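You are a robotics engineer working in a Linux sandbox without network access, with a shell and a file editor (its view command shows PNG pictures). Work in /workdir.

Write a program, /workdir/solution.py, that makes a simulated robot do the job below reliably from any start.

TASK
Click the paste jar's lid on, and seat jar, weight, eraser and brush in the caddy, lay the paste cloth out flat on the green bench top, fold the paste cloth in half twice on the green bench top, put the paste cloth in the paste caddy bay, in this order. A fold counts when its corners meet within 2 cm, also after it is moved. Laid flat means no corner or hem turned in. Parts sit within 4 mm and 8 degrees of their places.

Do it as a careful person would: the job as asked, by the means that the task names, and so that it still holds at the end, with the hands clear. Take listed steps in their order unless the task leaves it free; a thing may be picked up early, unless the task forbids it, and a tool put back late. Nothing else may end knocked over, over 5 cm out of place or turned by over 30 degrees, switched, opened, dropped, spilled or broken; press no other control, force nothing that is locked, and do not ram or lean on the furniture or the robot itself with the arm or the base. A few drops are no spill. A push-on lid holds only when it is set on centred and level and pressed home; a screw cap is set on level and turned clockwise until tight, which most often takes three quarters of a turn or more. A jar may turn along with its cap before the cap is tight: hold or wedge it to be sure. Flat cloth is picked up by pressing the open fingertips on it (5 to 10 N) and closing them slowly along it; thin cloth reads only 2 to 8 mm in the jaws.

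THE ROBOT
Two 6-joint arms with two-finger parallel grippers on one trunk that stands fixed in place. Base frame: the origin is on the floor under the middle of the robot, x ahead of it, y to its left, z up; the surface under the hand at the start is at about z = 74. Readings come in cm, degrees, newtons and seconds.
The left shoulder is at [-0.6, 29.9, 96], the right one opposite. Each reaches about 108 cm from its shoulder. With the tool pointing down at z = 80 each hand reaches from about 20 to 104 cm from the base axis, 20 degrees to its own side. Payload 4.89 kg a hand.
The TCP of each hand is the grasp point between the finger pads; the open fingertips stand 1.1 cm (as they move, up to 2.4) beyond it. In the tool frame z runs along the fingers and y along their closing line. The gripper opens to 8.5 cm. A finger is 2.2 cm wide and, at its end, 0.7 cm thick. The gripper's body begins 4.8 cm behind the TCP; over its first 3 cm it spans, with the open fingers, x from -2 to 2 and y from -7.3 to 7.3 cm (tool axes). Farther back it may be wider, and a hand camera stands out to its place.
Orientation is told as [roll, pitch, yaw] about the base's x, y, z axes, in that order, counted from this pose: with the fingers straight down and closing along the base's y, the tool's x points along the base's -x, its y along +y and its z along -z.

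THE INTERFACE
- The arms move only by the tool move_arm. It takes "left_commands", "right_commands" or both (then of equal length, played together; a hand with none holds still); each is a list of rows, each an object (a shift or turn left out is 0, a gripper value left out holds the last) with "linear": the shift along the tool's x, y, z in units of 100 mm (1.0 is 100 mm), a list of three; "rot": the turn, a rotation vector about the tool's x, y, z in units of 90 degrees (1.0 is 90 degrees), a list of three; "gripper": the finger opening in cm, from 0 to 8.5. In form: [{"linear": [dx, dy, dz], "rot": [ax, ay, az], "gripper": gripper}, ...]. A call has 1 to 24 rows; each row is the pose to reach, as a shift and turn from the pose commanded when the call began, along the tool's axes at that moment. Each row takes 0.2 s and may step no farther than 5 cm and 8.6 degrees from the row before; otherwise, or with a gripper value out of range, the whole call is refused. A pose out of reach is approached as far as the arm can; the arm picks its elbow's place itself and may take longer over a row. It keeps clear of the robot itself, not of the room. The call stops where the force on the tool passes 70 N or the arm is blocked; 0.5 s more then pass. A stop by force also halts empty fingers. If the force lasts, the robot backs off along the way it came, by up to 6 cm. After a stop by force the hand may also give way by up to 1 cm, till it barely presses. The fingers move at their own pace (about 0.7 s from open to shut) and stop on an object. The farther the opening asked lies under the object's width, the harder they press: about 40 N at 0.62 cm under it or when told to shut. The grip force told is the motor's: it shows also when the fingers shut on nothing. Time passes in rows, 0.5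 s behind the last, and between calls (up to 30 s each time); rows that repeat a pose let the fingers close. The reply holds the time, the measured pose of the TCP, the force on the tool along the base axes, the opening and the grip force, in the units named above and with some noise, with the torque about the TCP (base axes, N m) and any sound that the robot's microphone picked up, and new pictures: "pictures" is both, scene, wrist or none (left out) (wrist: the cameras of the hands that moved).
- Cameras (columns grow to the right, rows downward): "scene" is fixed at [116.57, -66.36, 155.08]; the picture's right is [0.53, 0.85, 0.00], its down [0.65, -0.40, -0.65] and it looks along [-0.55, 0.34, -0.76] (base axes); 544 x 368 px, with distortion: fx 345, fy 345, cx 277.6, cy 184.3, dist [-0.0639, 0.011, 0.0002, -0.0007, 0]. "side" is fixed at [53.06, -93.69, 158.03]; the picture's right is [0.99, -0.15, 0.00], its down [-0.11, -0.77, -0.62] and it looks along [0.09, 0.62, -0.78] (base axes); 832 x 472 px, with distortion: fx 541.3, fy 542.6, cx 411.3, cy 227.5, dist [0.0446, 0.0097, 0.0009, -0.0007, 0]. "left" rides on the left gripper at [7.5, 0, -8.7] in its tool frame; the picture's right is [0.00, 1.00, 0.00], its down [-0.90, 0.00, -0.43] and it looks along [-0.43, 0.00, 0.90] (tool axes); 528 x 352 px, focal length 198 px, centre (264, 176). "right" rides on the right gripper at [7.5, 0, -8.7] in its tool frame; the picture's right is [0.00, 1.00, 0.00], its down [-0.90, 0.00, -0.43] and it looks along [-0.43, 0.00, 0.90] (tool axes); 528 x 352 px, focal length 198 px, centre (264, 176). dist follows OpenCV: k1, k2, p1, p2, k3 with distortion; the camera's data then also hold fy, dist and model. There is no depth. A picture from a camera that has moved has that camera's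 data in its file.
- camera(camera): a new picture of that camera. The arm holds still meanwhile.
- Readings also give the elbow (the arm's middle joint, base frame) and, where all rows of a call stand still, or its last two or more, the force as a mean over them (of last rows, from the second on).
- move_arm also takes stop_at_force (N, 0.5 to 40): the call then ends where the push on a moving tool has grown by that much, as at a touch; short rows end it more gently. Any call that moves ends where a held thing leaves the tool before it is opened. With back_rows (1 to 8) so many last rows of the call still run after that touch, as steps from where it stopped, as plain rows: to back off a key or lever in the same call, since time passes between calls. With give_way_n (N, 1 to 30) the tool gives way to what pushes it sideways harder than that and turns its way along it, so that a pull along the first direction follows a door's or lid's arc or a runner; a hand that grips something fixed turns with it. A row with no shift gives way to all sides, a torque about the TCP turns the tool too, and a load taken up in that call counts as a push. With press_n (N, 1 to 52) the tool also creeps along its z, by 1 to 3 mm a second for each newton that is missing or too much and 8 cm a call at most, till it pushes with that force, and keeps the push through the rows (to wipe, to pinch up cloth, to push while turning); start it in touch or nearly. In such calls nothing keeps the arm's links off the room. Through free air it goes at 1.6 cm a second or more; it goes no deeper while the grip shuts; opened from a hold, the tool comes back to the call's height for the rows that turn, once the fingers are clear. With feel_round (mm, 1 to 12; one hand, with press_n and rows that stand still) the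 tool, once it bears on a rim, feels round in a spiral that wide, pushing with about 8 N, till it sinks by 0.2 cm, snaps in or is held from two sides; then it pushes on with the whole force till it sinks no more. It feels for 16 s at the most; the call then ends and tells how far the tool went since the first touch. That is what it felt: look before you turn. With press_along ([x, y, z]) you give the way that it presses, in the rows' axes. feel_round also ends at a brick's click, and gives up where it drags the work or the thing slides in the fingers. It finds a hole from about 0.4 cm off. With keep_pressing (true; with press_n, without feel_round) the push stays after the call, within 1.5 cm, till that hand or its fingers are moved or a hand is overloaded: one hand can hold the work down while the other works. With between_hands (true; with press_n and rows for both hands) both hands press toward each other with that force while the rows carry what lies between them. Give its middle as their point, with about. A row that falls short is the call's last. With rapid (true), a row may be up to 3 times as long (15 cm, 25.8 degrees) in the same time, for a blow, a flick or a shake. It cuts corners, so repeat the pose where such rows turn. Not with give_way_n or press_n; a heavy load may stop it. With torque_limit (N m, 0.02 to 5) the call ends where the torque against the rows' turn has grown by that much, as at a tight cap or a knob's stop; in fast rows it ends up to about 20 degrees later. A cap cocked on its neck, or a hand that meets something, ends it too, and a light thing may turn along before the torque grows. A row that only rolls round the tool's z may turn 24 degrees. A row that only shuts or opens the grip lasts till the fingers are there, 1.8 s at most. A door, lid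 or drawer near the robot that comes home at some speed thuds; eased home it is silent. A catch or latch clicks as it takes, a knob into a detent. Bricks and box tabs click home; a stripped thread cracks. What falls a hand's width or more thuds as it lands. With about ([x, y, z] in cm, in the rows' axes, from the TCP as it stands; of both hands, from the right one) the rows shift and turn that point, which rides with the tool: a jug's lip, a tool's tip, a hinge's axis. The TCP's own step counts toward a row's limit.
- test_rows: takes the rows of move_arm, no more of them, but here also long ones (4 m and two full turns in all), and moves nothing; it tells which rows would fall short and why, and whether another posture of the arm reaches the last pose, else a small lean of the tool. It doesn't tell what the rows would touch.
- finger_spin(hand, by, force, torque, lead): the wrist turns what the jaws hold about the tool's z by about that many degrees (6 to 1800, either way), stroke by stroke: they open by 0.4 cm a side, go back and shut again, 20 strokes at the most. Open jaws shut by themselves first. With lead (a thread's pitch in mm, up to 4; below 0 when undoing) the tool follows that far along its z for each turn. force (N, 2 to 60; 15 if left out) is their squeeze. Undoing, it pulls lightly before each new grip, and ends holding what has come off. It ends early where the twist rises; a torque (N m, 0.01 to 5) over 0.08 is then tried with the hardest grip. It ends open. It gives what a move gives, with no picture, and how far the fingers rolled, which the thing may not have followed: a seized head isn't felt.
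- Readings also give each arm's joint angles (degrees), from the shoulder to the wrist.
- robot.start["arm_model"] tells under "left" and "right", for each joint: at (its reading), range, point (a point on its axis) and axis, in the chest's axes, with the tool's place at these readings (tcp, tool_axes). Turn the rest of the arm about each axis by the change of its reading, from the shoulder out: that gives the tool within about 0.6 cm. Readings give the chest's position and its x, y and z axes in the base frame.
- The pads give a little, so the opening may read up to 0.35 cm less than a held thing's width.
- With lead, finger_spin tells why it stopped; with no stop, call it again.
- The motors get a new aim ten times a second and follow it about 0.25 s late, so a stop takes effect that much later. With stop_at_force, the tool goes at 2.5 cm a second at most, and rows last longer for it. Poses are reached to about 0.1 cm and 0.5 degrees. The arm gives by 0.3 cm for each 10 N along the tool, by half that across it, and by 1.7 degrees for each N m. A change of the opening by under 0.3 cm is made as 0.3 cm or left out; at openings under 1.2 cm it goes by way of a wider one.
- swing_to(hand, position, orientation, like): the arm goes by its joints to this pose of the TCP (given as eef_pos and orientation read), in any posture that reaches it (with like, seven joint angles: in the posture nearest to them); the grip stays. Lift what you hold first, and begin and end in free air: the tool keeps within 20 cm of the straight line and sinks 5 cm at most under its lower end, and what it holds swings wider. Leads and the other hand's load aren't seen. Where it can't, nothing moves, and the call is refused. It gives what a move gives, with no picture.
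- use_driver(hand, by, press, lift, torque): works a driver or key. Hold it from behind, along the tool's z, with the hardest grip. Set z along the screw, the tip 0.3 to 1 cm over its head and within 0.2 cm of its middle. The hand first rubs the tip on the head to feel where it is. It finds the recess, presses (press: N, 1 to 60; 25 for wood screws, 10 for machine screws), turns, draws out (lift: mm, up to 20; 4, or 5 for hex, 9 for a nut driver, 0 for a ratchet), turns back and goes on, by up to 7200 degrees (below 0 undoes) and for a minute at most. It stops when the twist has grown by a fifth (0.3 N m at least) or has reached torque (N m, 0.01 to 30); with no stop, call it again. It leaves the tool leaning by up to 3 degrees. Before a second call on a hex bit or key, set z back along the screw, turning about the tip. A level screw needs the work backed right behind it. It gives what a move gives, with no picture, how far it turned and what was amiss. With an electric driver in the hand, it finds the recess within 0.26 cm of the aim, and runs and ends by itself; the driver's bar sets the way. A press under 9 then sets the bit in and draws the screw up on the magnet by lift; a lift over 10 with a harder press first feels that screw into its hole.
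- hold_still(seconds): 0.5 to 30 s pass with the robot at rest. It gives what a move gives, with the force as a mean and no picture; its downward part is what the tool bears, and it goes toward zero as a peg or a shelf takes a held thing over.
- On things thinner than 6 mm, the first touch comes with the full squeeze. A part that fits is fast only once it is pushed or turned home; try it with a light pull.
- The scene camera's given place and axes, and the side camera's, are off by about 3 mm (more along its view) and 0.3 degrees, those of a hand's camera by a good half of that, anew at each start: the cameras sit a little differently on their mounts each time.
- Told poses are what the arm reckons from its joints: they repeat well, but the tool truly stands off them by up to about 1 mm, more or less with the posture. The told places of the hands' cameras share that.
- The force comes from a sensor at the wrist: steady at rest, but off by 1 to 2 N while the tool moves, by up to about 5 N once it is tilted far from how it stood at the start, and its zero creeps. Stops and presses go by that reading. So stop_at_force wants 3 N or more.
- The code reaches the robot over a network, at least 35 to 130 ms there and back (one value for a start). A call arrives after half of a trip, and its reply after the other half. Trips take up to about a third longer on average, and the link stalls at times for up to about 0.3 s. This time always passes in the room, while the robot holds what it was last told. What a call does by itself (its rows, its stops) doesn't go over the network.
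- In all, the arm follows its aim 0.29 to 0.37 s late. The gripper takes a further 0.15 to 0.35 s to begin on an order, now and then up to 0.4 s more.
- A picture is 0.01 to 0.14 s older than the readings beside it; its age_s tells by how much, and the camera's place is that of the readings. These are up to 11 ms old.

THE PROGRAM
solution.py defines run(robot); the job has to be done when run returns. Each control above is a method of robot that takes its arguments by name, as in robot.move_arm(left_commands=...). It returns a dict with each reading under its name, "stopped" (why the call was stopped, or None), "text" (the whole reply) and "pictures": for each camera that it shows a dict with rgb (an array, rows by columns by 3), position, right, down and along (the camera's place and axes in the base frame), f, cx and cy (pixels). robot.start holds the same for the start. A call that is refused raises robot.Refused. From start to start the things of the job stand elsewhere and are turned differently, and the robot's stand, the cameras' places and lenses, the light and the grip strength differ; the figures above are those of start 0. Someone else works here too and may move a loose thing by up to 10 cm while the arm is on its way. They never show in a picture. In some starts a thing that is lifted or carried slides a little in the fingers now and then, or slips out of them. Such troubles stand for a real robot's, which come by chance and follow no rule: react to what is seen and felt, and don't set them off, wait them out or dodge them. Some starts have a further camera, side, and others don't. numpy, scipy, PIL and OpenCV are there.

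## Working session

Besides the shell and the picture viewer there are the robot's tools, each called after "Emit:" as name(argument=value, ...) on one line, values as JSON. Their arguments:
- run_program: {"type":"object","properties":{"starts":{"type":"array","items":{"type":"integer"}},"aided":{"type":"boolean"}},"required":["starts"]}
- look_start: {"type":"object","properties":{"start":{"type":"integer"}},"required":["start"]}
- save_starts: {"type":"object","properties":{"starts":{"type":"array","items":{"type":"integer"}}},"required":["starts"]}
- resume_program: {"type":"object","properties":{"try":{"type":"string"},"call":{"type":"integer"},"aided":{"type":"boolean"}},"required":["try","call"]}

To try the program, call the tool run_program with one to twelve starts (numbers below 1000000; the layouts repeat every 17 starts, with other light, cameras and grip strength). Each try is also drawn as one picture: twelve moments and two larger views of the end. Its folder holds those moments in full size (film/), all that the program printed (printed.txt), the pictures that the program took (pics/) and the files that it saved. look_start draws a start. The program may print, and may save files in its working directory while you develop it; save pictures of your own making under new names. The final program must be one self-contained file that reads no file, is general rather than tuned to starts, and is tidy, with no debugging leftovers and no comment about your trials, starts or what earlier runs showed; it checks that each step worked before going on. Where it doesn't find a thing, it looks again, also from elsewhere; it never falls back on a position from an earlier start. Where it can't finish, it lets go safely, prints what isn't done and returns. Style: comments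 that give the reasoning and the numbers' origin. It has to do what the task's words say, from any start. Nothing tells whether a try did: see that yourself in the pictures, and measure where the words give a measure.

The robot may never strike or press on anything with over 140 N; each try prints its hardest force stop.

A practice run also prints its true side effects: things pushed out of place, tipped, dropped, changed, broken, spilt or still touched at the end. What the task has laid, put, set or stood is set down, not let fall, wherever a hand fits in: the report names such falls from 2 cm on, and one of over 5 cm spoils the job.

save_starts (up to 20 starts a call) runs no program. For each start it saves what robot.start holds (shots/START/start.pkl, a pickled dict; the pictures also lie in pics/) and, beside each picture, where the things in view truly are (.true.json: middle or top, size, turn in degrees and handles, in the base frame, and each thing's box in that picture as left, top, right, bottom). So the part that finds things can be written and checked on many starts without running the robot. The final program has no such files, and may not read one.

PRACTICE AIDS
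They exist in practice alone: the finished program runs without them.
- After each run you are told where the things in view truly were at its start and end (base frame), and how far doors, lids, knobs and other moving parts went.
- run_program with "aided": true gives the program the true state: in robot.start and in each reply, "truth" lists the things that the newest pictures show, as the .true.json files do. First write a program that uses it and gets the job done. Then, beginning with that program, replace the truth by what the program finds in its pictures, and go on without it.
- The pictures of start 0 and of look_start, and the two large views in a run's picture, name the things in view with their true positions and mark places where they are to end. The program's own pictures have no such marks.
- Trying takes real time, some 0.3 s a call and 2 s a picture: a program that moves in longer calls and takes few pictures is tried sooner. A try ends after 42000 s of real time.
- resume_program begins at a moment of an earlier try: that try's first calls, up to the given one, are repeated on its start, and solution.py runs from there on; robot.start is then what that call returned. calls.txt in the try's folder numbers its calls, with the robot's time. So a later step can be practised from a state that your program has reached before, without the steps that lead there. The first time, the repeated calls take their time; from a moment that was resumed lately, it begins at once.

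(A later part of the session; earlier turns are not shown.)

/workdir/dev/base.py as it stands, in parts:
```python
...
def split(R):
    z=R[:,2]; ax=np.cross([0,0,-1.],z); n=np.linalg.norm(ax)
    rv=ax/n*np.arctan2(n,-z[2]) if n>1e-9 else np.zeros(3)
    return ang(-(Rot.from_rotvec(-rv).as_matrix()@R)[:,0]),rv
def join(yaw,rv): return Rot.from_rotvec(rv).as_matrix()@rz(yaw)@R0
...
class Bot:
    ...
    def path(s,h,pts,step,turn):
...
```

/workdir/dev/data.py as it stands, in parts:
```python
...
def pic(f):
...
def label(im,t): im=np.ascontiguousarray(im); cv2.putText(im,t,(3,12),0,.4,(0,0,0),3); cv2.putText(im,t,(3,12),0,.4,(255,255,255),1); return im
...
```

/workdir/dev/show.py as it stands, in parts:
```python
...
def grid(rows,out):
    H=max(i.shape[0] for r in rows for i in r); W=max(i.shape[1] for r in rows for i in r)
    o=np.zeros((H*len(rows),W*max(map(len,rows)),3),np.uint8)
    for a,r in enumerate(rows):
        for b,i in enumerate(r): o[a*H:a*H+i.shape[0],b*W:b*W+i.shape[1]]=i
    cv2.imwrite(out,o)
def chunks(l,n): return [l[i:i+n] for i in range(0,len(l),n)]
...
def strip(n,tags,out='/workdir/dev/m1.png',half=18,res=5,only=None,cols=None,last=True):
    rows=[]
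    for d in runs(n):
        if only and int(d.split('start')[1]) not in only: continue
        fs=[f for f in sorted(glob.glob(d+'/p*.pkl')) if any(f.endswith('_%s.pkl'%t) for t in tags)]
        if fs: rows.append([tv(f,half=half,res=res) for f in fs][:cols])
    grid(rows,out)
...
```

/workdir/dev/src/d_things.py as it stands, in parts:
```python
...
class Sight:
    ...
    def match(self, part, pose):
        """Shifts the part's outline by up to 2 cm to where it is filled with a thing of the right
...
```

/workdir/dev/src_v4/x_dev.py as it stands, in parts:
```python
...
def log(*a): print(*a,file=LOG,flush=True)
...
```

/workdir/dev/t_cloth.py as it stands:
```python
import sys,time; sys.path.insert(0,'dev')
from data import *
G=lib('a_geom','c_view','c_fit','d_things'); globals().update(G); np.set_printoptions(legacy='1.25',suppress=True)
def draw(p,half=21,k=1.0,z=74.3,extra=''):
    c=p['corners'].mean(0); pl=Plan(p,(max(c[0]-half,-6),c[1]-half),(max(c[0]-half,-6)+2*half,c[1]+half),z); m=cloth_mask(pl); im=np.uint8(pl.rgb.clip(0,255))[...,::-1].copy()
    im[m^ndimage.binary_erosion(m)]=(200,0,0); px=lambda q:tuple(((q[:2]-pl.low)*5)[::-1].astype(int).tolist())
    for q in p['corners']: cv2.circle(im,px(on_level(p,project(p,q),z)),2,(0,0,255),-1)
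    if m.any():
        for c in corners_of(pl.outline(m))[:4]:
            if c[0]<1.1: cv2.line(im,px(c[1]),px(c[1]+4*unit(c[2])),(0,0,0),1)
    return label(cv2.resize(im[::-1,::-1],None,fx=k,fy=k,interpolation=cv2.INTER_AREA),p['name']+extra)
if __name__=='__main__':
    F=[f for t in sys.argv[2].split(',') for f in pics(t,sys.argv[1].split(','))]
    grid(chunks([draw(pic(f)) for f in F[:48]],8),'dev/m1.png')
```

Emit:
run_program(starts=[412,413,414,415,416,417,418,419], aided=true)

```text
start 412: the program ran to its end; ended at 476 s after 331 calls; force stops 2, the hardest at 298 N; side effects: none; picture: runs/031_start412/film.png
truly, at the start (base frame, cm): paste jar middle [83.3, -10.4, 76.4], turned -155.0 degrees; brass weight middle [56.5, -38.2, 76.1], turned 136.0 degrees; eraser middle [66.4, -36.8, 75.4], turned 37.0 degrees; paste brush middle [72.5, -20.8, 74.6], turned -45.0 degrees; jar lid middle [72.3, -29.7, 74.6], turned 164.0 degrees; paste cloth middle [73.1, -58.6, 75.9], its own corners [[73.3, -50.8, 74.5], [61.4, -59.7, 74.5], [67.0, -64.0, 76.9], [80.1, -61.7, 74.1]], 38% lying open; green bench top top [66.5, -72.1, 74.0], turned -135.0 degrees; paste caddy bay top [95.5, -31.7, 74.8], turned -135.0 degrees; letter k block middle [58.3, -68.5, 76.0], turned -135.0 degrees; letter m block middle [54.9, -71.9, 76.0], turned -135.0 degrees; type spacer middle [51.5, -75.3, 75.8], turned -135.0 degrees; letter o block middle [61.7, -71.9, 76.0], turned -135.0 degrees; letter r block middle [58.3, -75.3, 76.0], turned -135.0 degrees; letter e block middle [54.9, -78.7, 76.0], turned -135.0 degrees; type board middle [58.3, -75.3, 74.6], turned -135.0 degrees; drip tray middle [70.2, -55.1, 74.9], turned -131.0 degrees
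truly, at the end (base frame, cm): paste jar middle [92.9, -46.3, 77.2], turned -164.0 degrees; brass weight middle [54.3, -42.6, 75.8], turned -113.0 degrees; eraser middle [65.3, -36.8, 76.0], turned 45.0 degrees; paste brush middle [80.1, -33.1, 74.6], turned -43.0 degrees; jar lid middle [92.9, -46.3, 79.5], turned -169.0 degrees; paste cloth middle [73.1, -58.5, 75.9], its own corners [[73.2, -49.8, 74.5], [61.2, -59.5, 74.5], [67.0, -64.1, 76.9], [80.1, -61.7, 74.1]], 39% lying open; green bench top top [66.5, -72.1, 74.0], turned -135.0 degrees; paste caddy bay top [97.1, -31.4, 74.8], turned -132.0 degrees; type spacer middle [51.5, -75.3, 75.8], turned -135.0 degrees; letter m block middle [54.9, -71.9, 76.0], turned -135.0 degrees; letter e block middle [54.9, -78.7, 76.0], turned -135.0 degrees; type chase middle [41.8, -87.6, 75.5], turned -135.0 degrees; letter k block middle [58.3, -68.5, 76.0], turned -135.0 degrees; letter r block middle [58.3, -75.3, 76.0], turned -135.0 degrees; type board middle [58.3, -75.3, 74.6], turned -135.0 degrees; letter o block middle [61.7, -71.9, 76.0], turned -135.0 degrees
truly, parts that move: second right window handle turns from 0 (shut) to 90 (open) degrees: 0 at the start, 0 to 0 on the way, 0 at the end

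start 413: the program ran to its end; ended at 430 s after 296 calls; force stops 0; side effects: none; picture: runs/031_start413/film.png
truly, at the start (base frame, cm): paste jar middle [82.8, -20.5, 76.4], turned -27.0 degrees; brass weight middle [46.5, -51.9, 76.1], turned -118.0 degrees; eraser middle [73.4, -31.2, 75.4], turned 64.0 degrees; paste brush middle [53.0, -44.8, 74.6], turned -109.0 degrees; jar lid middle [64.7, -33.3, 74.6], turned 21.0 degrees; paste cloth middle [65.6, -65.4, 76.1], its own corners [[66.6, -57.0, 74.5], [54.5, -67.4, 74.5], [59.8, -71.1, 76.5], [73.8, -68.3, 75.8]], 35% lying open; green bench top top [59.4, -79.2, 74.0], turned -135.0 degrees; paste caddy bay top [88.5, -38.8, 74.8], turned -135.0 degrees; letter k block middle [51.3, -75.6, 76.0], turned -135.0 degrees; second right window handle middle [89.4, -0.5, 117.7], turned to 0.0 degrees (shut 0.0, open 90.0); letter m block middle [47.9, -79.0, 76.0], turned -135.0 degrees; type spacer middle [44.5, -82.4, 75.8], turned -135.0 degrees; letter o block middle [54.7, -79.0, 76.0], turned -135.0 degrees; drip tray middle [64.8, -63.5, 74.9], turned -139.0 degrees; letter r block middle [51.3, -82.4, 76.0], turned -135.0 degrees; type board middle [51.3, -82.4, 74.6], turned -135.0 degrees
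truly, at the end (base frame, cm): paste jar middle [83.4, -53.4, 77.2], turned -107.0 degrees; brass weight middle [73.6, -43.5, 76.9], turned -87.0 degrees; eraser middle [78.5, -48.4, 76.2], turned 45.0 degrees; paste brush middle [74.9, -52.2, 76.8], turned 45.0 degrees; jar lid middle [83.4, -53.4, 79.5], turned -43.0 degrees; paste cloth middle [65.6, -65.4, 76.1], its own corners [[66.6, -57.0, 74.5], [54.5, -67.4, 74.5], [59.8, -71.1, 76.5], [73.8, -68.3, 75.8]], 35% lying open; green bench top top [59.4, -79.2, 74.0], turned -135.0 degrees; paste caddy bay top [88.5, -38.8, 74.8], turned -135.0 degrees; type spacer middle [44.5, -82.4, 75.8], turned -135.0 degrees; letter m block middle [47.9, -79.0, 76.0], turned -135.0 degrees; letter e block middle [47.9, -85.8, 76.0], turned -135.0 degrees; letter k block middle [51.3, -75.6, 76.0], turned -135.0 degrees; type chase middle [34.7, -94.7, 75.5], turned -135.0 degrees; letter r block middle [51.3, -82.4, 76.0], turned -135.0 degrees; type board middle [51.3, -82.4, 74.6], turned -135.0 degrees; letter o block middle [54.7, -79.0, 76.0], turned -135.0 degrees
truly, parts that move: second right window handle turns from 0 (shut) to 90 (open) degrees: 0 at the start, 0 to 0 on the way, 0 at the end

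start 414: the program ran to its end; ended at 566 s after 404 calls; force stops 0; side effects: none; picture: runs/031_start414/film.png
truly, at the start (base frame, cm): paste jar middle [85.8, -12.2, 76.4], turned 177.0 degrees; brass weight middle [74.4, -18.5, 76.1], turned 173.0 degrees; eraser middle [61.8, -41.0, 75.4], turned 98.0 degrees; paste brush middle [54.9, -33.0, 74.6], turned -37.0 degrees; jar lid middle [68.5, -36.3, 74.6], turned -97.0 degrees; paste cloth middle [69.3, -56.2, 75.6], its own corners [[66.2, -52.3, 74.5], [55.8, -53.2, 74.1], [73.3, -69.3, 74.5], [82.7, -55.5, 74.6]], 49% lying open; green bench top top [66.5, -72.1, 74.0], turned -135.0 degrees; paste caddy bay top [95.5, -31.7, 74.8], turned -135.0 degrees; letter m block middle [54.9, -71.9, 76.0], turned -135.0 degrees; letter k block middle [58.3, -68.5, 76.0], turned -135.0 degrees; type spacer middle [51.5, -75.3, 75.8], turned -135.0 degrees; letter r block middle [58.3, -75.3, 76.0], turned -135.0 degrees; letter o block middle [61.7, -71.9, 76.0], turned -135.0 degrees; letter e block middle [54.9, -78.7, 76.0], turned -135.0 degrees; type board middle [58.3, -75.3, 74.6], turned -135.0 degrees; letter t block middle [58.3, -82.1, 76.0], turned -135.0 degrees
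truly, at the end (base frame, cm): paste jar middle [90.4, -46.4, 77.2], turned 165.0 degrees; brass weight middle [79.2, -35.7, 77.0], turned -150.0 degrees; eraser middle [44.0, -41.1, 75.5], turned 83.0 degrees; paste brush middle [81.8, -45.1, 76.9], turned -135.0 degrees; jar lid middle [90.4, -46.4, 79.5], turned -97.0 degrees; paste cloth middle [69.3, -56.2, 75.6], its own corners [[66.2, -52.3, 74.5], [55.8, -53.2, 74.1], [73.3, -69.3, 74.5], [82.7, -55.5, 74.6]], 49% lying open; green bench top top [66.5, -72.1, 74.0], turned -135.0 degrees; paste caddy bay top [95.5, -31.7, 74.8], turned -135.0 degrees; type spacer middle [51.5, -75.3, 75.8], turned -135.0 degrees; letter m block middle [54.9, -71.9, 76.0], turned -135.0 degrees; letter e block middle [54.9, -78.7, 76.0], turned -135.0 degrees; letter k block middle [58.3, -68.5, 76.0], turned -135.0 degrees; type chase middle [41.8, -87.6, 75.5], turned -135.0 degrees; letter r block middle [58.3, -75.3, 76.0], turned -135.0 degrees; type board middle [58.3, -75.3, 74.6], turned -135.0 degrees; letter o block middle [61.7, -71.9, 76.0], turned -135.0 degrees
truly, parts that move: second right window handle turns from 0 (shut) to 90 (open) degrees: 0 at the start, 0 to 0 on the way, 0 at the end

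start 415: the program ran to its end; ended at 419 s after 266 calls; force stops 0; side effects: none; picture: runs/031_start415/film.png
truly, at the start (base frame, cm): paste jar middle [85.5, -9.5, 76.4], turned -24.0 degrees; brass weight middle [73.1, -29.3, 76.1], turned -139.0 degrees; eraser middle [59.8, -43.3, 75.4], turned -147.0 degrees; paste brush middle [64.1, -25.0, 74.6], turned -32.0 degrees; jar lid middle [68.6, -38.6, 74.6], turned -93.0 degrees; paste cloth middle [73.7, -52.9, 75.7], its own corners [[69.2, -49.0, 75.4], [63.6, -46.4, 77.8], [74.8, -67.5, 74.5], [84.7, -55.4, 74.5]], 47% lying open; green bench top top [70.0, -68.6, 74.0], turned -135.0 degrees; paste caddy bay top [99.1, -28.2, 74.8], turned -135.0 degrees; letter k block middle [61.9, -65.0, 76.0], turned -135.0 degrees; letter m block middle [58.5, -68.4, 76.0], turned -135.0 degrees; type spacer middle [55.1, -71.8, 75.8], turned -135.0 degrees; letter o block middle [65.3, -68.4, 76.0], turned -135.0 degrees; letter r block middle [61.9, -71.8, 76.0], turned -135.0 degrees; letter e block middle [58.5, -75.2, 76.0], turned -135.0 degrees; type board middle [61.9, -71.8, 74.6], turned -135.0 degrees; drip tray middle [75.8, -54.8, 74.9], turned -139.0 degrees
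truly, at the end (base frame, cm): paste jar middle [94.0, -42.8, 77.2], turned 20.0 degrees; brass weight middle [84.2, -32.9, 76.9], turned -28.0 degrees; eraser middle [89.0, -37.8, 76.2], turned -135.0 degrees; paste brush middle [85.5, -41.4, 76.8], turned 45.0 degrees; jar lid middle [94.0, -42.8, 79.5], turned 19.0 degrees; paste cloth middle [73.7, -52.9, 75.7], its own corners [[69.2, -49.0, 75.4], [63.6, -46.4, 77.8], [74.8, -67.5, 74.5], [84.7, -55.4, 74.5]], 47% lying open; green bench top top [70.0, -68.6, 74.0], turned -135.0 degrees; paste caddy bay top [99.1, -28.2, 74.8], turned -135.0 degrees; type spacer middle [55.1, -71.8, 75.8], turned -135.0 degrees; letter m block middle [58.5, -68.4, 76.0], turned -135.0 degrees; type chase middle [45.3, -84.1, 75.5], turned -135.0 degrees; letter e block middle [58.5, -75.2, 76.0], turned -135.0 degrees; letter k block middle [61.9, -65.0, 76.0], turned -135.0 degrees; letter r block middle [61.9, -71.8, 76.0], turned -135.0 degrees; type board middle [61.9, -71.8, 74.6], turned -135.0 degrees; letter o block middle [65.3, -68.4, 76.0], turned -135.0 degrees
truly, parts that move: second right window handle turns from 0 (shut) to 90 (open) degrees: 0 at the start, 0 to 0 on the way, 0 at the end

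start 416: the program ran to its end; ended at 425 s after 341 calls; force stops 0; side effects: none; picture: runs/031_start416/film.png
truly, at the start (base frame, cm): paste jar middle [87.0, -18.0, 76.4], turned -37.0 degrees; brass weight middle [75.4, -17.1, 76.1], turned 174.0 degrees; eraser middle [59.2, -37.0, 75.4], turned -107.0 degrees; paste brush middle [63.8, -23.7, 74.6], turned 113.0 degrees; jar lid middle [71.7, -29.1, 74.6], turned 7.0 degrees; paste cloth middle [73.4, -58.8, 75.9], its own corners [[73.5, -50.9, 74.5], [61.7, -60.0, 74.5], [67.9, -64.5, 76.8], [80.7, -62.1, 74.5]], 39% lying open; green bench top top [66.5, -72.1, 74.0], turned -135.0 degrees; paste caddy bay top [95.5, -31.7, 74.8], turned -135.0 degrees; letter k block middle [58.3, -68.5, 76.0], turned -135.0 degrees; letter m block middle [54.9, -71.9, 76.0], turned -135.0 degrees; type spacer middle [51.5, -75.3, 75.8], turned -135.0 degrees; second right window handle middle [96.4, 6.6, 117.7], turned to 0.0 degrees (shut 0.0, open 90.0)
truly, at the end (base frame, cm): paste jar middle [90.5, -46.4, 77.2], turned 56.0 degrees; brass weight middle [89.9, -35.6, 76.8], turned 158.0 degrees; eraser middle [80.2, -36.5, 77.0], turned 165.0 degrees; paste brush middle [65.3, -20.0, 74.6], turned -110.0 degrees; jar lid middle [90.5, -46.4, 79.5], turned 117.0 degrees; paste cloth middle [73.4, -58.8, 75.9], its own corners [[73.5, -50.9, 74.5], [61.7, -60.0, 74.5], [67.9, -64.5, 76.8], [80.7, -62.1, 74.5]], 39% lying open; green bench top top [66.5, -72.1, 74.0], turned -135.0 degrees; paste caddy bay top [95.5, -31.8, 74.8], turned -135.0 degrees; type spacer middle [51.5, -75.3, 75.8], turned -135.0 degrees; letter m block middle [54.9, -71.9, 76.0], turned -135.0 degrees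; letter e block middle [54.9, -78.7, 76.0], turned -135.0 degrees; letter k block middle [58.3, -68.5, 76.0], turned -135.0 degrees; type chase middle [41.8, -87.6, 75.5], turned -135.0 degrees; letter r block middle [58.3, -75.3, 76.0], turned -135.0 degrees; type board middle [58.3, -75.3, 74.6], turned -135.0 degrees; letter o block middle [61.7, -71.9, 76.0], turned -135.0 degrees
truly, parts that move: second right window handle turns from 0 (shut) to 90 (open) degrees: 0 at the start, 0 to 0 on the way, 0 at the end

start 417: the program ran to its end; ended at 500 s after 337 calls; force stops 0; side effects: none; picture: runs/031_start417/film.png
truly, at the start (base frame, cm): paste jar middle [76.3, -28.4, 76.4], turned -100.0 degrees; brass weight middle [72.1, -13.9, 76.1], turned -80.0 degrees; eraser middle [61.6, -41.5, 75.4], turned -149.0 degrees; paste brush middle [68.0, -26.6, 74.6], turned -38.0 degrees; jar lid middle [50.8, -42.9, 74.6], turned -5.0 degrees; paste cloth middle [69.2, -62.0, 76.1], its own corners [[69.8, -54.3, 74.5], [58.3, -63.8, 74.5], [63.3, -65.2, 78.3], [76.5, -64.0, 74.1]], 35% lying open; green bench top top [62.9, -75.7, 74.0], turned -135.0 degrees; paste caddy bay top [92.0, -35.3, 74.8], turned -135.0 degrees; letter k block middle [54.8, -72.1, 76.0], turned -135.0 degrees; letter m block middle [51.4, -75.4, 76.0], turned -135.0 degrees; type spacer middle [48.0, -78.8, 75.8], turned -135.0 degrees; drip tray middle [66.2, -58.6, 74.9], turned -139.0 degrees; letter o block middle [58.2, -75.4, 76.0], turned -135.0 degrees; letter r block middle [54.8, -78.8, 76.0], turned -135.0 degrees; type board middle [54.8, -78.8, 74.6], turned -135.0 degrees; letter e block middle [51.4, -82.2, 76.0], turned -135.0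 degrees
truly, at the end (base frame, cm): paste jar middle [87.1, -50.0, 77.2], turned -89.0 degrees; brass weight middle [77.2, -40.1, 76.9], turned 28.0 degrees; eraser middle [82.0, -44.9, 76.3], turned 46.0 degrees; paste brush middle [78.4, -48.7, 76.8], turned -136.0 degrees; jar lid middle [87.1, -50.0, 79.5], turned 32.0 degrees; paste cloth middle [69.2, -62.0, 76.1], its own corners [[69.8, -54.3, 74.5], [58.3, -63.8, 74.5], [63.3, -65.2, 78.3], [76.5, -64.0, 74.1]], 35% lying open; green bench top top [62.9, -75.7, 74.0], turned -135.0 degrees; paste caddy bay top [92.0, -35.3, 74.8], turned -135.0 degrees; type spacer middle [48.0, -78.8, 75.8], turned -135.0 degrees; letter m block middle [51.4, -75.4, 76.0], turned -135.0 degrees; letter e block middle [51.4, -82.2, 76.0], turned -135.0 degrees; letter k block middle [54.8, -72.1, 76.0], turned -135.0 degrees; type chase middle [38.3, -91.1, 75.5], turned -135.0 degrees; letter r block middle [54.8, -78.8, 76.0], turned -135.0 degrees; type board middle [54.8, -78.8, 74.6], turned -135.0 degrees; letter o block middle [58.2, -75.4, 76.0], turned -135.0 degrees
truly, parts that move: second right window handle turns from 0 (shut) to 90 (open) degrees: 0 at the start, 0 to 0 on the way, 0 at the end

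start 418: the program ran to its end; ended at 474 s after 351 calls; force stops 0; side effects: none; picture: runs/031_start418/film.png
truly, at the start (base frame, cm): paste jar middle [66.9, 55.5, 76.4], turned 16.0 degrees; brass weight middle [72.8, 30.0, 76.1], turned -96.0 degrees; eraser middle [63.0, 14.8, 75.4], turned -52.0 degrees; paste brush middle [62.8, 39.8, 74.6], turned -15.0 degrees; jar lid middle [70.3, 42.2, 74.6], turned -100.0 degrees; paste cloth middle [92.5, 15.0, 76.0], its own corners [[86.8, 21.4, 74.5], [85.4, 6.1, 74.5], [92.4, 7.1, 76.4], [100.4, 20.2, 74.1]], 37% lying open; green bench top top [98.0, 1.0, 74.0], turned -90.0 degrees; paste caddy bay top [90.0, 50.1, 74.8], turned -90.0 degrees; second right window handle middle [63.6, 77.8, 117.7], turned to 0.0 degrees (shut 0.0, open 90.0); letter m block middle [89.7, -7.0, 76.0], turned -90.0 degrees; letter k block middle [89.7, -2.2, 76.0], turned -90.0 degrees; type spacer middle [89.7, -11.8, 75.8], turned -90.0 degrees; letter r block middle [94.5, -7.0, 76.0], turned -90.0 degrees; letter o block middle [94.5, -2.2, 76.0], turned -90.0 degrees; letter e block middle [94.5, -11.8, 76.0], turned -90.0 degrees; type board middle [94.5, -7.0, 74.6], turned -90.0 degrees
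truly, at the end (base frame, cm): paste jar middle [95.8, 36.2, 77.9], turned -36.0 degrees; brass weight middle [82.9, 36.3, 76.9], turned 58.0 degrees; eraser middle [89.8, 36.1, 76.2], turned -92.0 degrees; paste brush middle [89.8, 31.2, 76.8], turned -90.0 degrees; jar lid middle [96.7, 36.2, 80.1], turned -151.0 degrees; paste cloth middle [92.5, 15.0, 76.0], its own corners [[86.8, 21.4, 74.5], [85.4, 6.1, 74.5], [92.4, 7.1, 76.4], [100.4, 20.2, 74.1]], 37% lying open; green bench top top [98.0, 1.0, 74.0], turned -90.0 degrees; paste caddy bay top [90.0, 50.1, 74.8], turned -90.0 degrees
truly, parts that move: second right window handle turns from 0 (shut) to 90 (open) degrees: 0 at the start, 0 to 0 on the way, 0 at the end

start 419: the program ran to its end; ended at 397 s after 279 calls; force stops 0; side effects: none; picture: runs/031_start419/film.png
truly, at the start (base frame, cm): paste jar middle [78.1, 46.5, 76.4], turned 8.0 degrees; brass weight middle [77.4, 13.6, 76.1], turned -84.0 degrees; eraser middle [78.0, 54.3, 75.4], turned 62.0 degrees; paste brush middle [72.6, 29.0, 74.6], turned 178.0 degrees; jar lid middle [79.2, 28.6, 74.6], turned -168.0 degrees; paste cloth middle [97.9, 9.7, 75.9], its own corners [[92.8, 16.7, 74.5], [91.2, 1.0, 74.5], [97.6, 1.7, 77.3], [104.6, 14.0, 74.1]], 37% lying open; green bench top top [103.0, -4.0, 74.0], turned -90.0 degrees; paste caddy bay top [95.0, 45.1, 74.8], turned -90.0 degrees; second right window handle middle [68.6, 72.8, 117.7], turned to 0.0 degrees (shut 0.0, open 90.0)
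truly, at the end (base frame, cm): paste jar middle [101.7, 31.2, 77.2], turned 8.0 degrees; brass weight middle [87.9, 31.2, 76.9], turned -84.0 degrees; eraser middle [94.6, 31.1, 76.2], turned 90.0 degrees; paste brush middle [94.9, 26.1, 76.8], turned 90.0 degrees; jar lid middle [101.7, 31.2, 79.6], turned -165.0 degrees; paste cloth middle [97.9, 9.7, 75.9], its own corners [[92.8, 16.7, 74.5], [91.2, 1.0, 74.5], [97.6, 1.7, 77.3], [104.6, 14.0, 74.1]], 37% lying open; green bench top top [103.0, -4.0, 74.0], turned -90.0 degrees; paste caddy bay top [95.0, 45.1, 74.8], turned -90.0 degrees
truly, parts that move: second right window handle turns from 0 (shut) to 90 (open) degrees: 0 at the start, 0 to 0 on the way, 0 at the end
```

```bash
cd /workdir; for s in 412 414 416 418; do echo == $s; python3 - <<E
import re
o=[]
for l in open('runs/031_start$s/log.txt'):
    l=l.rstrip()
    if re.match('saw|cam|frame|  NOTE.*heard|  pressed|slip|TROUBLE dropped',l): continue
    if l.startswith('  touch'): l='t'+l.split()[1]+' '+l.split(']')[-1].strip()
    l=re.sub(r' hold .*','',l); l=re.sub(r' t [\d.]+ (left|right)',' ',l); l=re.sub(r'\[ ?-?0\. +-?0\.\]','',l); l=re.sub(' +',' ',l)
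    o.append(l[:120])
print(' | '.join(o[2:]))
E
done
```

```text
== 412
took jar 5.15 | DROP jar 1 [ 28.9 -13. 78.4 -17.1] [-9.77 0.82] z76.0 tilt0 | fetch [ 29.3 -12.8] [ 29.3 -12.7 78.4] 90 F [-0.3, -0.1, -0.4] w 5.26 | postures [0.92, 0.68] [-30.49 20.12] z74.0 tilt0 | took jar 5.11 | t-0.06 z74.8 tilt0 | SET jar [0.2 0.04] z74.8 tilt0 | took weight 3.96 |  NOTE 171.2 right hand out of reach, approached as far as the arm can: row 17 (row 17: the arm would meet the robot's bo |  STOP 173.8 stopped in row 1 (right hand): the force on the tool passed its limit at 298 N (the readings are fro |  STOP 175.2 stopped in row 1 (right hand): the force on the tool passed its limit at 240 N (the readings are fro | TROUBLE stopped in row 1 (right hand): the force on the tool passed its limit at 240 N (the readings are from after the  | postures [0.76, 0.81] [-22.92 -19.57] z72.5 tilt114 | took weight 4.1 | stand_up [ 6. -37.4 76.6] 0 [60. 0.] F [-0.5, 0.7, -3.2] w 3.96 | postures [0.74, 0.82] [-17.28 -22.7 ] z72.3 tilt114 | TROUBLE the weight does not stand up | postures [0.73, 0.8] [-17.28 -22.7 ] z72.3 tilt114 | took weight 4.18 | stand_up [ 6. -36.5 76.8] 0 [60. 0.] F [0.2, -0.3, -3.9] w 3.96 | postures [0.76, 0.8] [-17.35 -23.97] z72.5 tilt114 | TROUBLE the weight does not stand up | postures [0.73, 0.81] [-17.35 -23.97] z72.5 tilt114 | took weight 3.92 | stand_up [ 6. -37.4 76.5] 0 [60. -0.] F [-0.4, -0.1, -3.6] w 3.92 | postures [0.75, 0.84] [-17.15 -22.99] z72.3 tilt114 | TROUBLE the weight does not stand up | GAVE UP the weight does not stand up | took eraser 2.88 | TROUBLE the eraser was missed | took eraser 2.88 | TROUBLE the eraser was missed | took eraser 2.88 | TROUBLE the eraser was missed | took eraser 2.88 | TROUBLE the eraser was missed | GAVE UP the eraser was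 missed | took brush 1.48 | DROP brush 1 [ 22. -11.7 74.6 91.9] [-11.5 6.46] z73.7 tilt60 | TROUBLE something is in the way at the brush | seek again brush 0.4 | TROUBLE the brush has been moved | TROUBLE something is in the way at the brush | GAVE UP something is in the way at the brush | FINAL ('jar', 0.4, '[0.05 0.09] z74.8 tilt0') ('weight', 0.0, '[-17.15 -22.99] z72.3 tilt114') ('eraser', 0.0, '[-19.75  | END 476.3 calls 331 real 1440
== 414
TROUBLE stopped in row 7 (right hand): the held thing left the tool | took lid 5.18 | t0.23  | took jar 5.12 | DROP jar 0 [ 30.6 -0.9 77.2 313. ] [-8.21 13.69] z74.8 tilt0 | fetch [30.7 -0.8] [30.7 -0.8 77.1] 50 F [-0.4, -0.5, 0.0] w 5.25 | postures [0.91, 0.7] [-27.59 20.76] z74.0 tilt0 | took jar 5.12 |  STOP 169.9 stopped in row 2 (right hand): the held thing left the tool; the commanded pose is now the measured | TROUBLE stopped in row 2 (right hand): the held thing left the tool | postures [0.91, 0.7] [-26.95 22.38] z74.0 tilt0 | took jar 5.15 | t0.02 z74.8 tilt0 | SET jar [ 0.13 -0.03] z74.8 tilt0 | took weight 3.97 | DROP weight 1 [ 23.3 -15. 77. -14. ] [-1.54 -0.38] z74.4 tilt84 | seek again weight 0.4 | seek again weight 0.26 | seek again weight 0.33 | TROUBLE the weight was not found | postures [0.09, 0.1] [-1.54 -0.38] z74.4 tilt84 | seek again weight 0.1 | seek again weight 0.26 | seek again weight 0.35 | TROUBLE the weight was not found | postures [0.09, 0.1] [-1.54 -0.38] z74.4 tilt84 | seek again weight 0.1 | seek again weight 0.28 | seek again weight 0.32 | TROUBLE the weight was not found | GAVE UP the weight was not found | took eraser 3.87 | DROP eraser 2 [ 2.2 -43.7 75.5 218. ] [-29.5 -29.09] z74.0 tilt90 | seek again eraser 0.39 | seek again eraser 0.27 | seek again eraser 0.2 | TROUBLE the eraser was not found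 | seek again eraser 0.24 | seek again eraser 0.26 | seek again eraser 0.21 | TROUBLE the eraser was not found | seek again eraser 0.29 | seek again eraser 0.26 | seek again eraser 0.22 | TROUBLE the eraser was not found | GAVE UP the eraser was not found | took brush 1.47 | DROP brush 0 [32.8 -1.8 75.4 97. ] [ 0.85 17.97] z74.8 tilt0 | fetch [33.2 -5. ] [33.2 -5. 77.5] 100 F [-0.4, -0.6, -0.1] w 1.47 | took brush 1.47 | t-0.19 z75.9 tilt30 | SET brush [-0.21 -0.06] z75.9 tilt28 | FINAL ('jar', 0.86, '[-0.01 -0.03] z74.8 tilt0') ('weight', 0.69, '[-1.54 -0.38] z74.4 tilt84') ('eraser', 0.0, '[-29.5  | END 566.1 calls 404 real 1607
== 416
took jar 5.17 | DROP jar 2 [ 18.9 -0.3 76.4 209.9] [-19.95 14.39] z74.0 tilt0 | fetch [20.9 -0.2] [20.8 -0.1 79.1] 0 F [0.3, 0.8, -0.2] w 4.61 | postures [0.86, 0.69] [-24.83 17.72] z74.0 tilt0 | took jar 5.17 | t-0.0 z74.8 tilt0 | SET jar [-0.01 0.11] z74.8 tilt0 | took weight 3.92 | DROP weight 0 [ 30.6 -7.4 76.8 294.9] [5.68 7.39] z73.9 tilt90 | fetch [30.2 -7. ] [30.2 -7. 77.2] 90 F [0.0, 0.0, -0.2] w 4.4 | TROUBLE the weight cannot be taken off the caddy | fetch [30.3 -7. ] [30.3 -6.9 77.2] 90 F [-0.4, -0.4, -0.9] w 4.4 | TROUBLE the weight cannot be taken off the caddy | fetch [30.4 -7.1] [30.4 -7.1 77.2] 90 F [0.0, -0.5, -0.3] w 4.4 | TROUBLE the weight cannot be taken off the caddy | GAVE UP the weight cannot be taken off the caddy | took eraser 3.79 | DROP eraser 1 [ 24.6 -14.9 77.3 -25.1] [-7.23 -0.17] z74.8 tilt90 | seek again eraser 0.29 | seek again eraser 0.22 | seek again eraser 0.29 | TROUBLE the eraser was not found | seek again eraser 0.32 | seek again eraser 0.22 | seek again eraser 0.28 | TROUBLE the eraser was not found | seek again eraser 0.3 | seek again eraser 0.23 | seek again eraser 0.32 | TROUBLE the eraser was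 not found | GAVE UP the eraser was not found | took brush 1.48 | DROP brush 2 [ 2.4 -13.7 74.6 24.9] [-29.7 6.09] z74.0 tilt180 | fetch [ 24. -15.1] [ 24. -15.1 81.8] 120 F [-1.0, 0.0, 4.4] w 0.13 | TROUBLE the brush cannot be taken off the caddy | fetch [ 23.2 -15.3] [ 23.4 -15.3 81.5] 120 F [2.0, -1.4, 8.4] w 0.24 | TROUBLE the brush cannot be taken off the caddy | fetch [ 23.3 -15.3] [ 23.5 -15.2 81.3] 120 F [2.3, -0.9, 6.5] w 0.52 | TROUBLE the brush cannot be taken off the caddy | GAVE UP the brush cannot be taken off the caddy | FINAL ('jar', 0.82, '[-0.01 0.11] z74.8 tilt0') ('weight', 0.0, '[5.89 7.32] z73.9 tilt90') ('eraser', 0.0, '[-7.23 -0.1 | END 424.6 calls 341 real 1324
== 418
took jar 5.12 | DROP jar 1 [27.4 -3.1 77.3 57.8] [-11.4 10.67] z73.7 tilt88 | fetch [27.5 -3. ] [27.4 -3. 77.2] 40 F [-0.5, -0.3, -0.2] w 5.29 | postures [0.58, 0.92] [-29.9 19.27] z72.9 tilt88 | took jar 4.96 |  STOP 127.1 stopped in row 6 (left hand): the held thing left the tool; the commanded pose is now the measured o | TROUBLE stopped in row 6 (left hand): the held thing left the tool | postures [0.49, 0.74] [-36.3 24.27] z72.9 tilt88 | took jar 5.01 | stand_up [ 5.9 -8. 78. ] 0 [60. -0.] F [-0.2, -0.7, -0.1] w 5.01 | postures [0.62, 0.52] [-32.1 5.67] z73.5 tilt26 | postures [0.64, 0.51] [-32.1 5.67] z73.5 tilt26 | took jar 5.15 | t-0.02 z74.3 tilt26 | SET jar [-1.1 0.07] z74.4 tilt24 | took weight 3.95 | DROP weight 2 [ 14.2 -18.4 75.9 -56.2] [-10.64 -4.63] z73.3 tilt93 | postures [0.49, 0.63] [-10.64 -4.63] z73.3 tilt93 | took weight 4.03 | stand_up [ 6. -25. 77.6] 0 [60. 0.] F [1.4, 0.3, 3.3] w 2.13 | postures [0.94, 0.68] [-20.24 -11.23] z74.0 tilt0 | took weight 3.95 | t-0.01 z74.8 tilt0 | SET weight [0.06 0.17] z74.8 tilt0 | took eraser 3.84 | DROP eraser 0 [28.2 2.2 76.2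 38.8] [-3.53 15.97] z74.8 tilt0 | fetch [28.3 2.1] [28.3 2.1 77.3] -70 F [0.4, -1.3, 1.1] w 2.88 | took eraser 3.84 | t0.07 z74.8 tilt0 | SET eraser [-0.13 0.07] z74.8 tilt0 | took brush 1.48 | DROP brush 1 [31.9 -9.8 77.7 79.8] [-0.1 9.2] z74.6 tilt17 | fetch [32.2 -9.1] [32.2 -9.1 79.4] 80 F [-0.4, -0.2, 0.6] w 1.48 | took brush 1.48 | t0.2 z76.3 tilt0 | SET brush [-0.2 0.2] z76.2 tilt0 | FINAL ('jar', 0.83, '[-1. 0.07] z74.4 tilt23') ('weight', 0.96, '[0.06 0.17] z74.8 tilt0') ('eraser', 0.97, '[ 0.07 -0.0 | END 473.6 calls 351 real 1475
```

```bash
cd /workdir; cat > /tmp/t.py <<'E'
import sys; sys.path.insert(0,'dev')
from t_cloth import *
g=lambda s,t,k:sorted(glob.glob('/workdir/runs/031_start%d/p*_%s.pkl'%(s,t)))[k]
L=[g(418,'over_jar',-1),g(418,'set_jar',-1),g(414,'fetch_weight',0),g(416,'fetch_eraser',0),g(412,'over_weight',-1),g(412,'close_eraser',-1),g(414,'seek_eraser',-1),g(414,'set_brush',-1),g(412,'over_brush',-1),g(416,'fetch_weight',1)]
ims=[label(np.ascontiguousarray(pic(f)['rgb'][:210,110:420,::-1]),pic(f)['name'][4:]) for f in L]
grid(chunks(ims,5),'dev/m1.png')
E
python3 /tmp/t.py; for s in 413 415 417 419; do echo == $s; grep 'DROP\|TROUBLE\|GAVE\|SET\|stand_up\|postures' runs/031_start$s/log.txt | grep -v purpose | sed 's/\[[^]]*\] z[0-9.]* //; s/ t [0-9.]* .*w / w/' | cut -c1-70 | tr '\n' '|'; echo; done
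```

```text
== 413
DROP jar 2 [19.1  5.3 76.4 35.8] tilt0|postures [0.88, 0.69] tilt0|SET jar tilt0|DROP weight 0 [30.2 -6.1 76.9 18.8] tilt0|postures [0.92, 0.67] tilt0|SET weight tilt0|DROP eraser 1 [ 21.   -8.   84.7 198.8] tilt0|TROUBLE the eraser did not go into its place|SET eraser tilt180|DROP brush 2 [ 10.4 -25.   74.6 190.8] tilt180|SET brush tilt180|
== 415
DROP jar 2 [  5.8   7.1  76.4 170. ] tilt0|postures [0.93, 0.69] tilt0|SET jar tilt0|DROP weight 2 [ 16.  -20.2  75.9  98. ] tilt93|postures [0.5, 0.68] tilt93|stand_up w3.97|postures [0.93, 0.69] tilt0|SET weight tilt0|DROP eraser 0 [ 31.4  -4.9  76.2 -14. ] tilt0|SET eraser tilt0|DROP brush 1 [31.7 -9.1 77.5 75. ] tilt65|SET brush tilt120|
== 417
DROP jar 0 [33.7  0.3 77.2 35.9] tilt0|postures [0.86, 0.69] tilt0|SET jar tilt0|TROUBLE the weight was missed|DROP weight 2 [ 11.1   4.3  75.9 123.9] tilt93|postures [0.55, 0.72] tilt93|stand_up w3.96|postures [0.92, 0.72] tilt0|SET weight tilt0|DROP eraser 2 [  8.1 -18.7  75.5 191.9] tilt90|TROUBLE the eraser was missed|SET eraser tilt90|DROP brush 0 [31.8 -5.2 77.1 97.9] tilt12|SET brush tilt60|
== 419
TROUBLE something is in the way at the lid|DROP jar 2 [ 15.    2.3  76.4 150. ] tilt0|postures [0.87, 0.69] tilt0|TROUBLE the jar did not go into its place|postures [0.87, 0.68] tilt0|SET jar tilt0|DROP weight 0 [31.3  0.5 76.9  1. ] tilt0|TROUBLE stopped in row 19 (left hand): the held thing left the tool|postures [0.93, 0.71] tilt0|SET weight tilt0|DROP eraser 1 [ 16.2 -10.6  75.4 180. ] tilt180|SET eraser tilt180|DROP brush 2 [  4.9 -13.9  74.6 238. ] tilt120|SET brush tilt120|
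```

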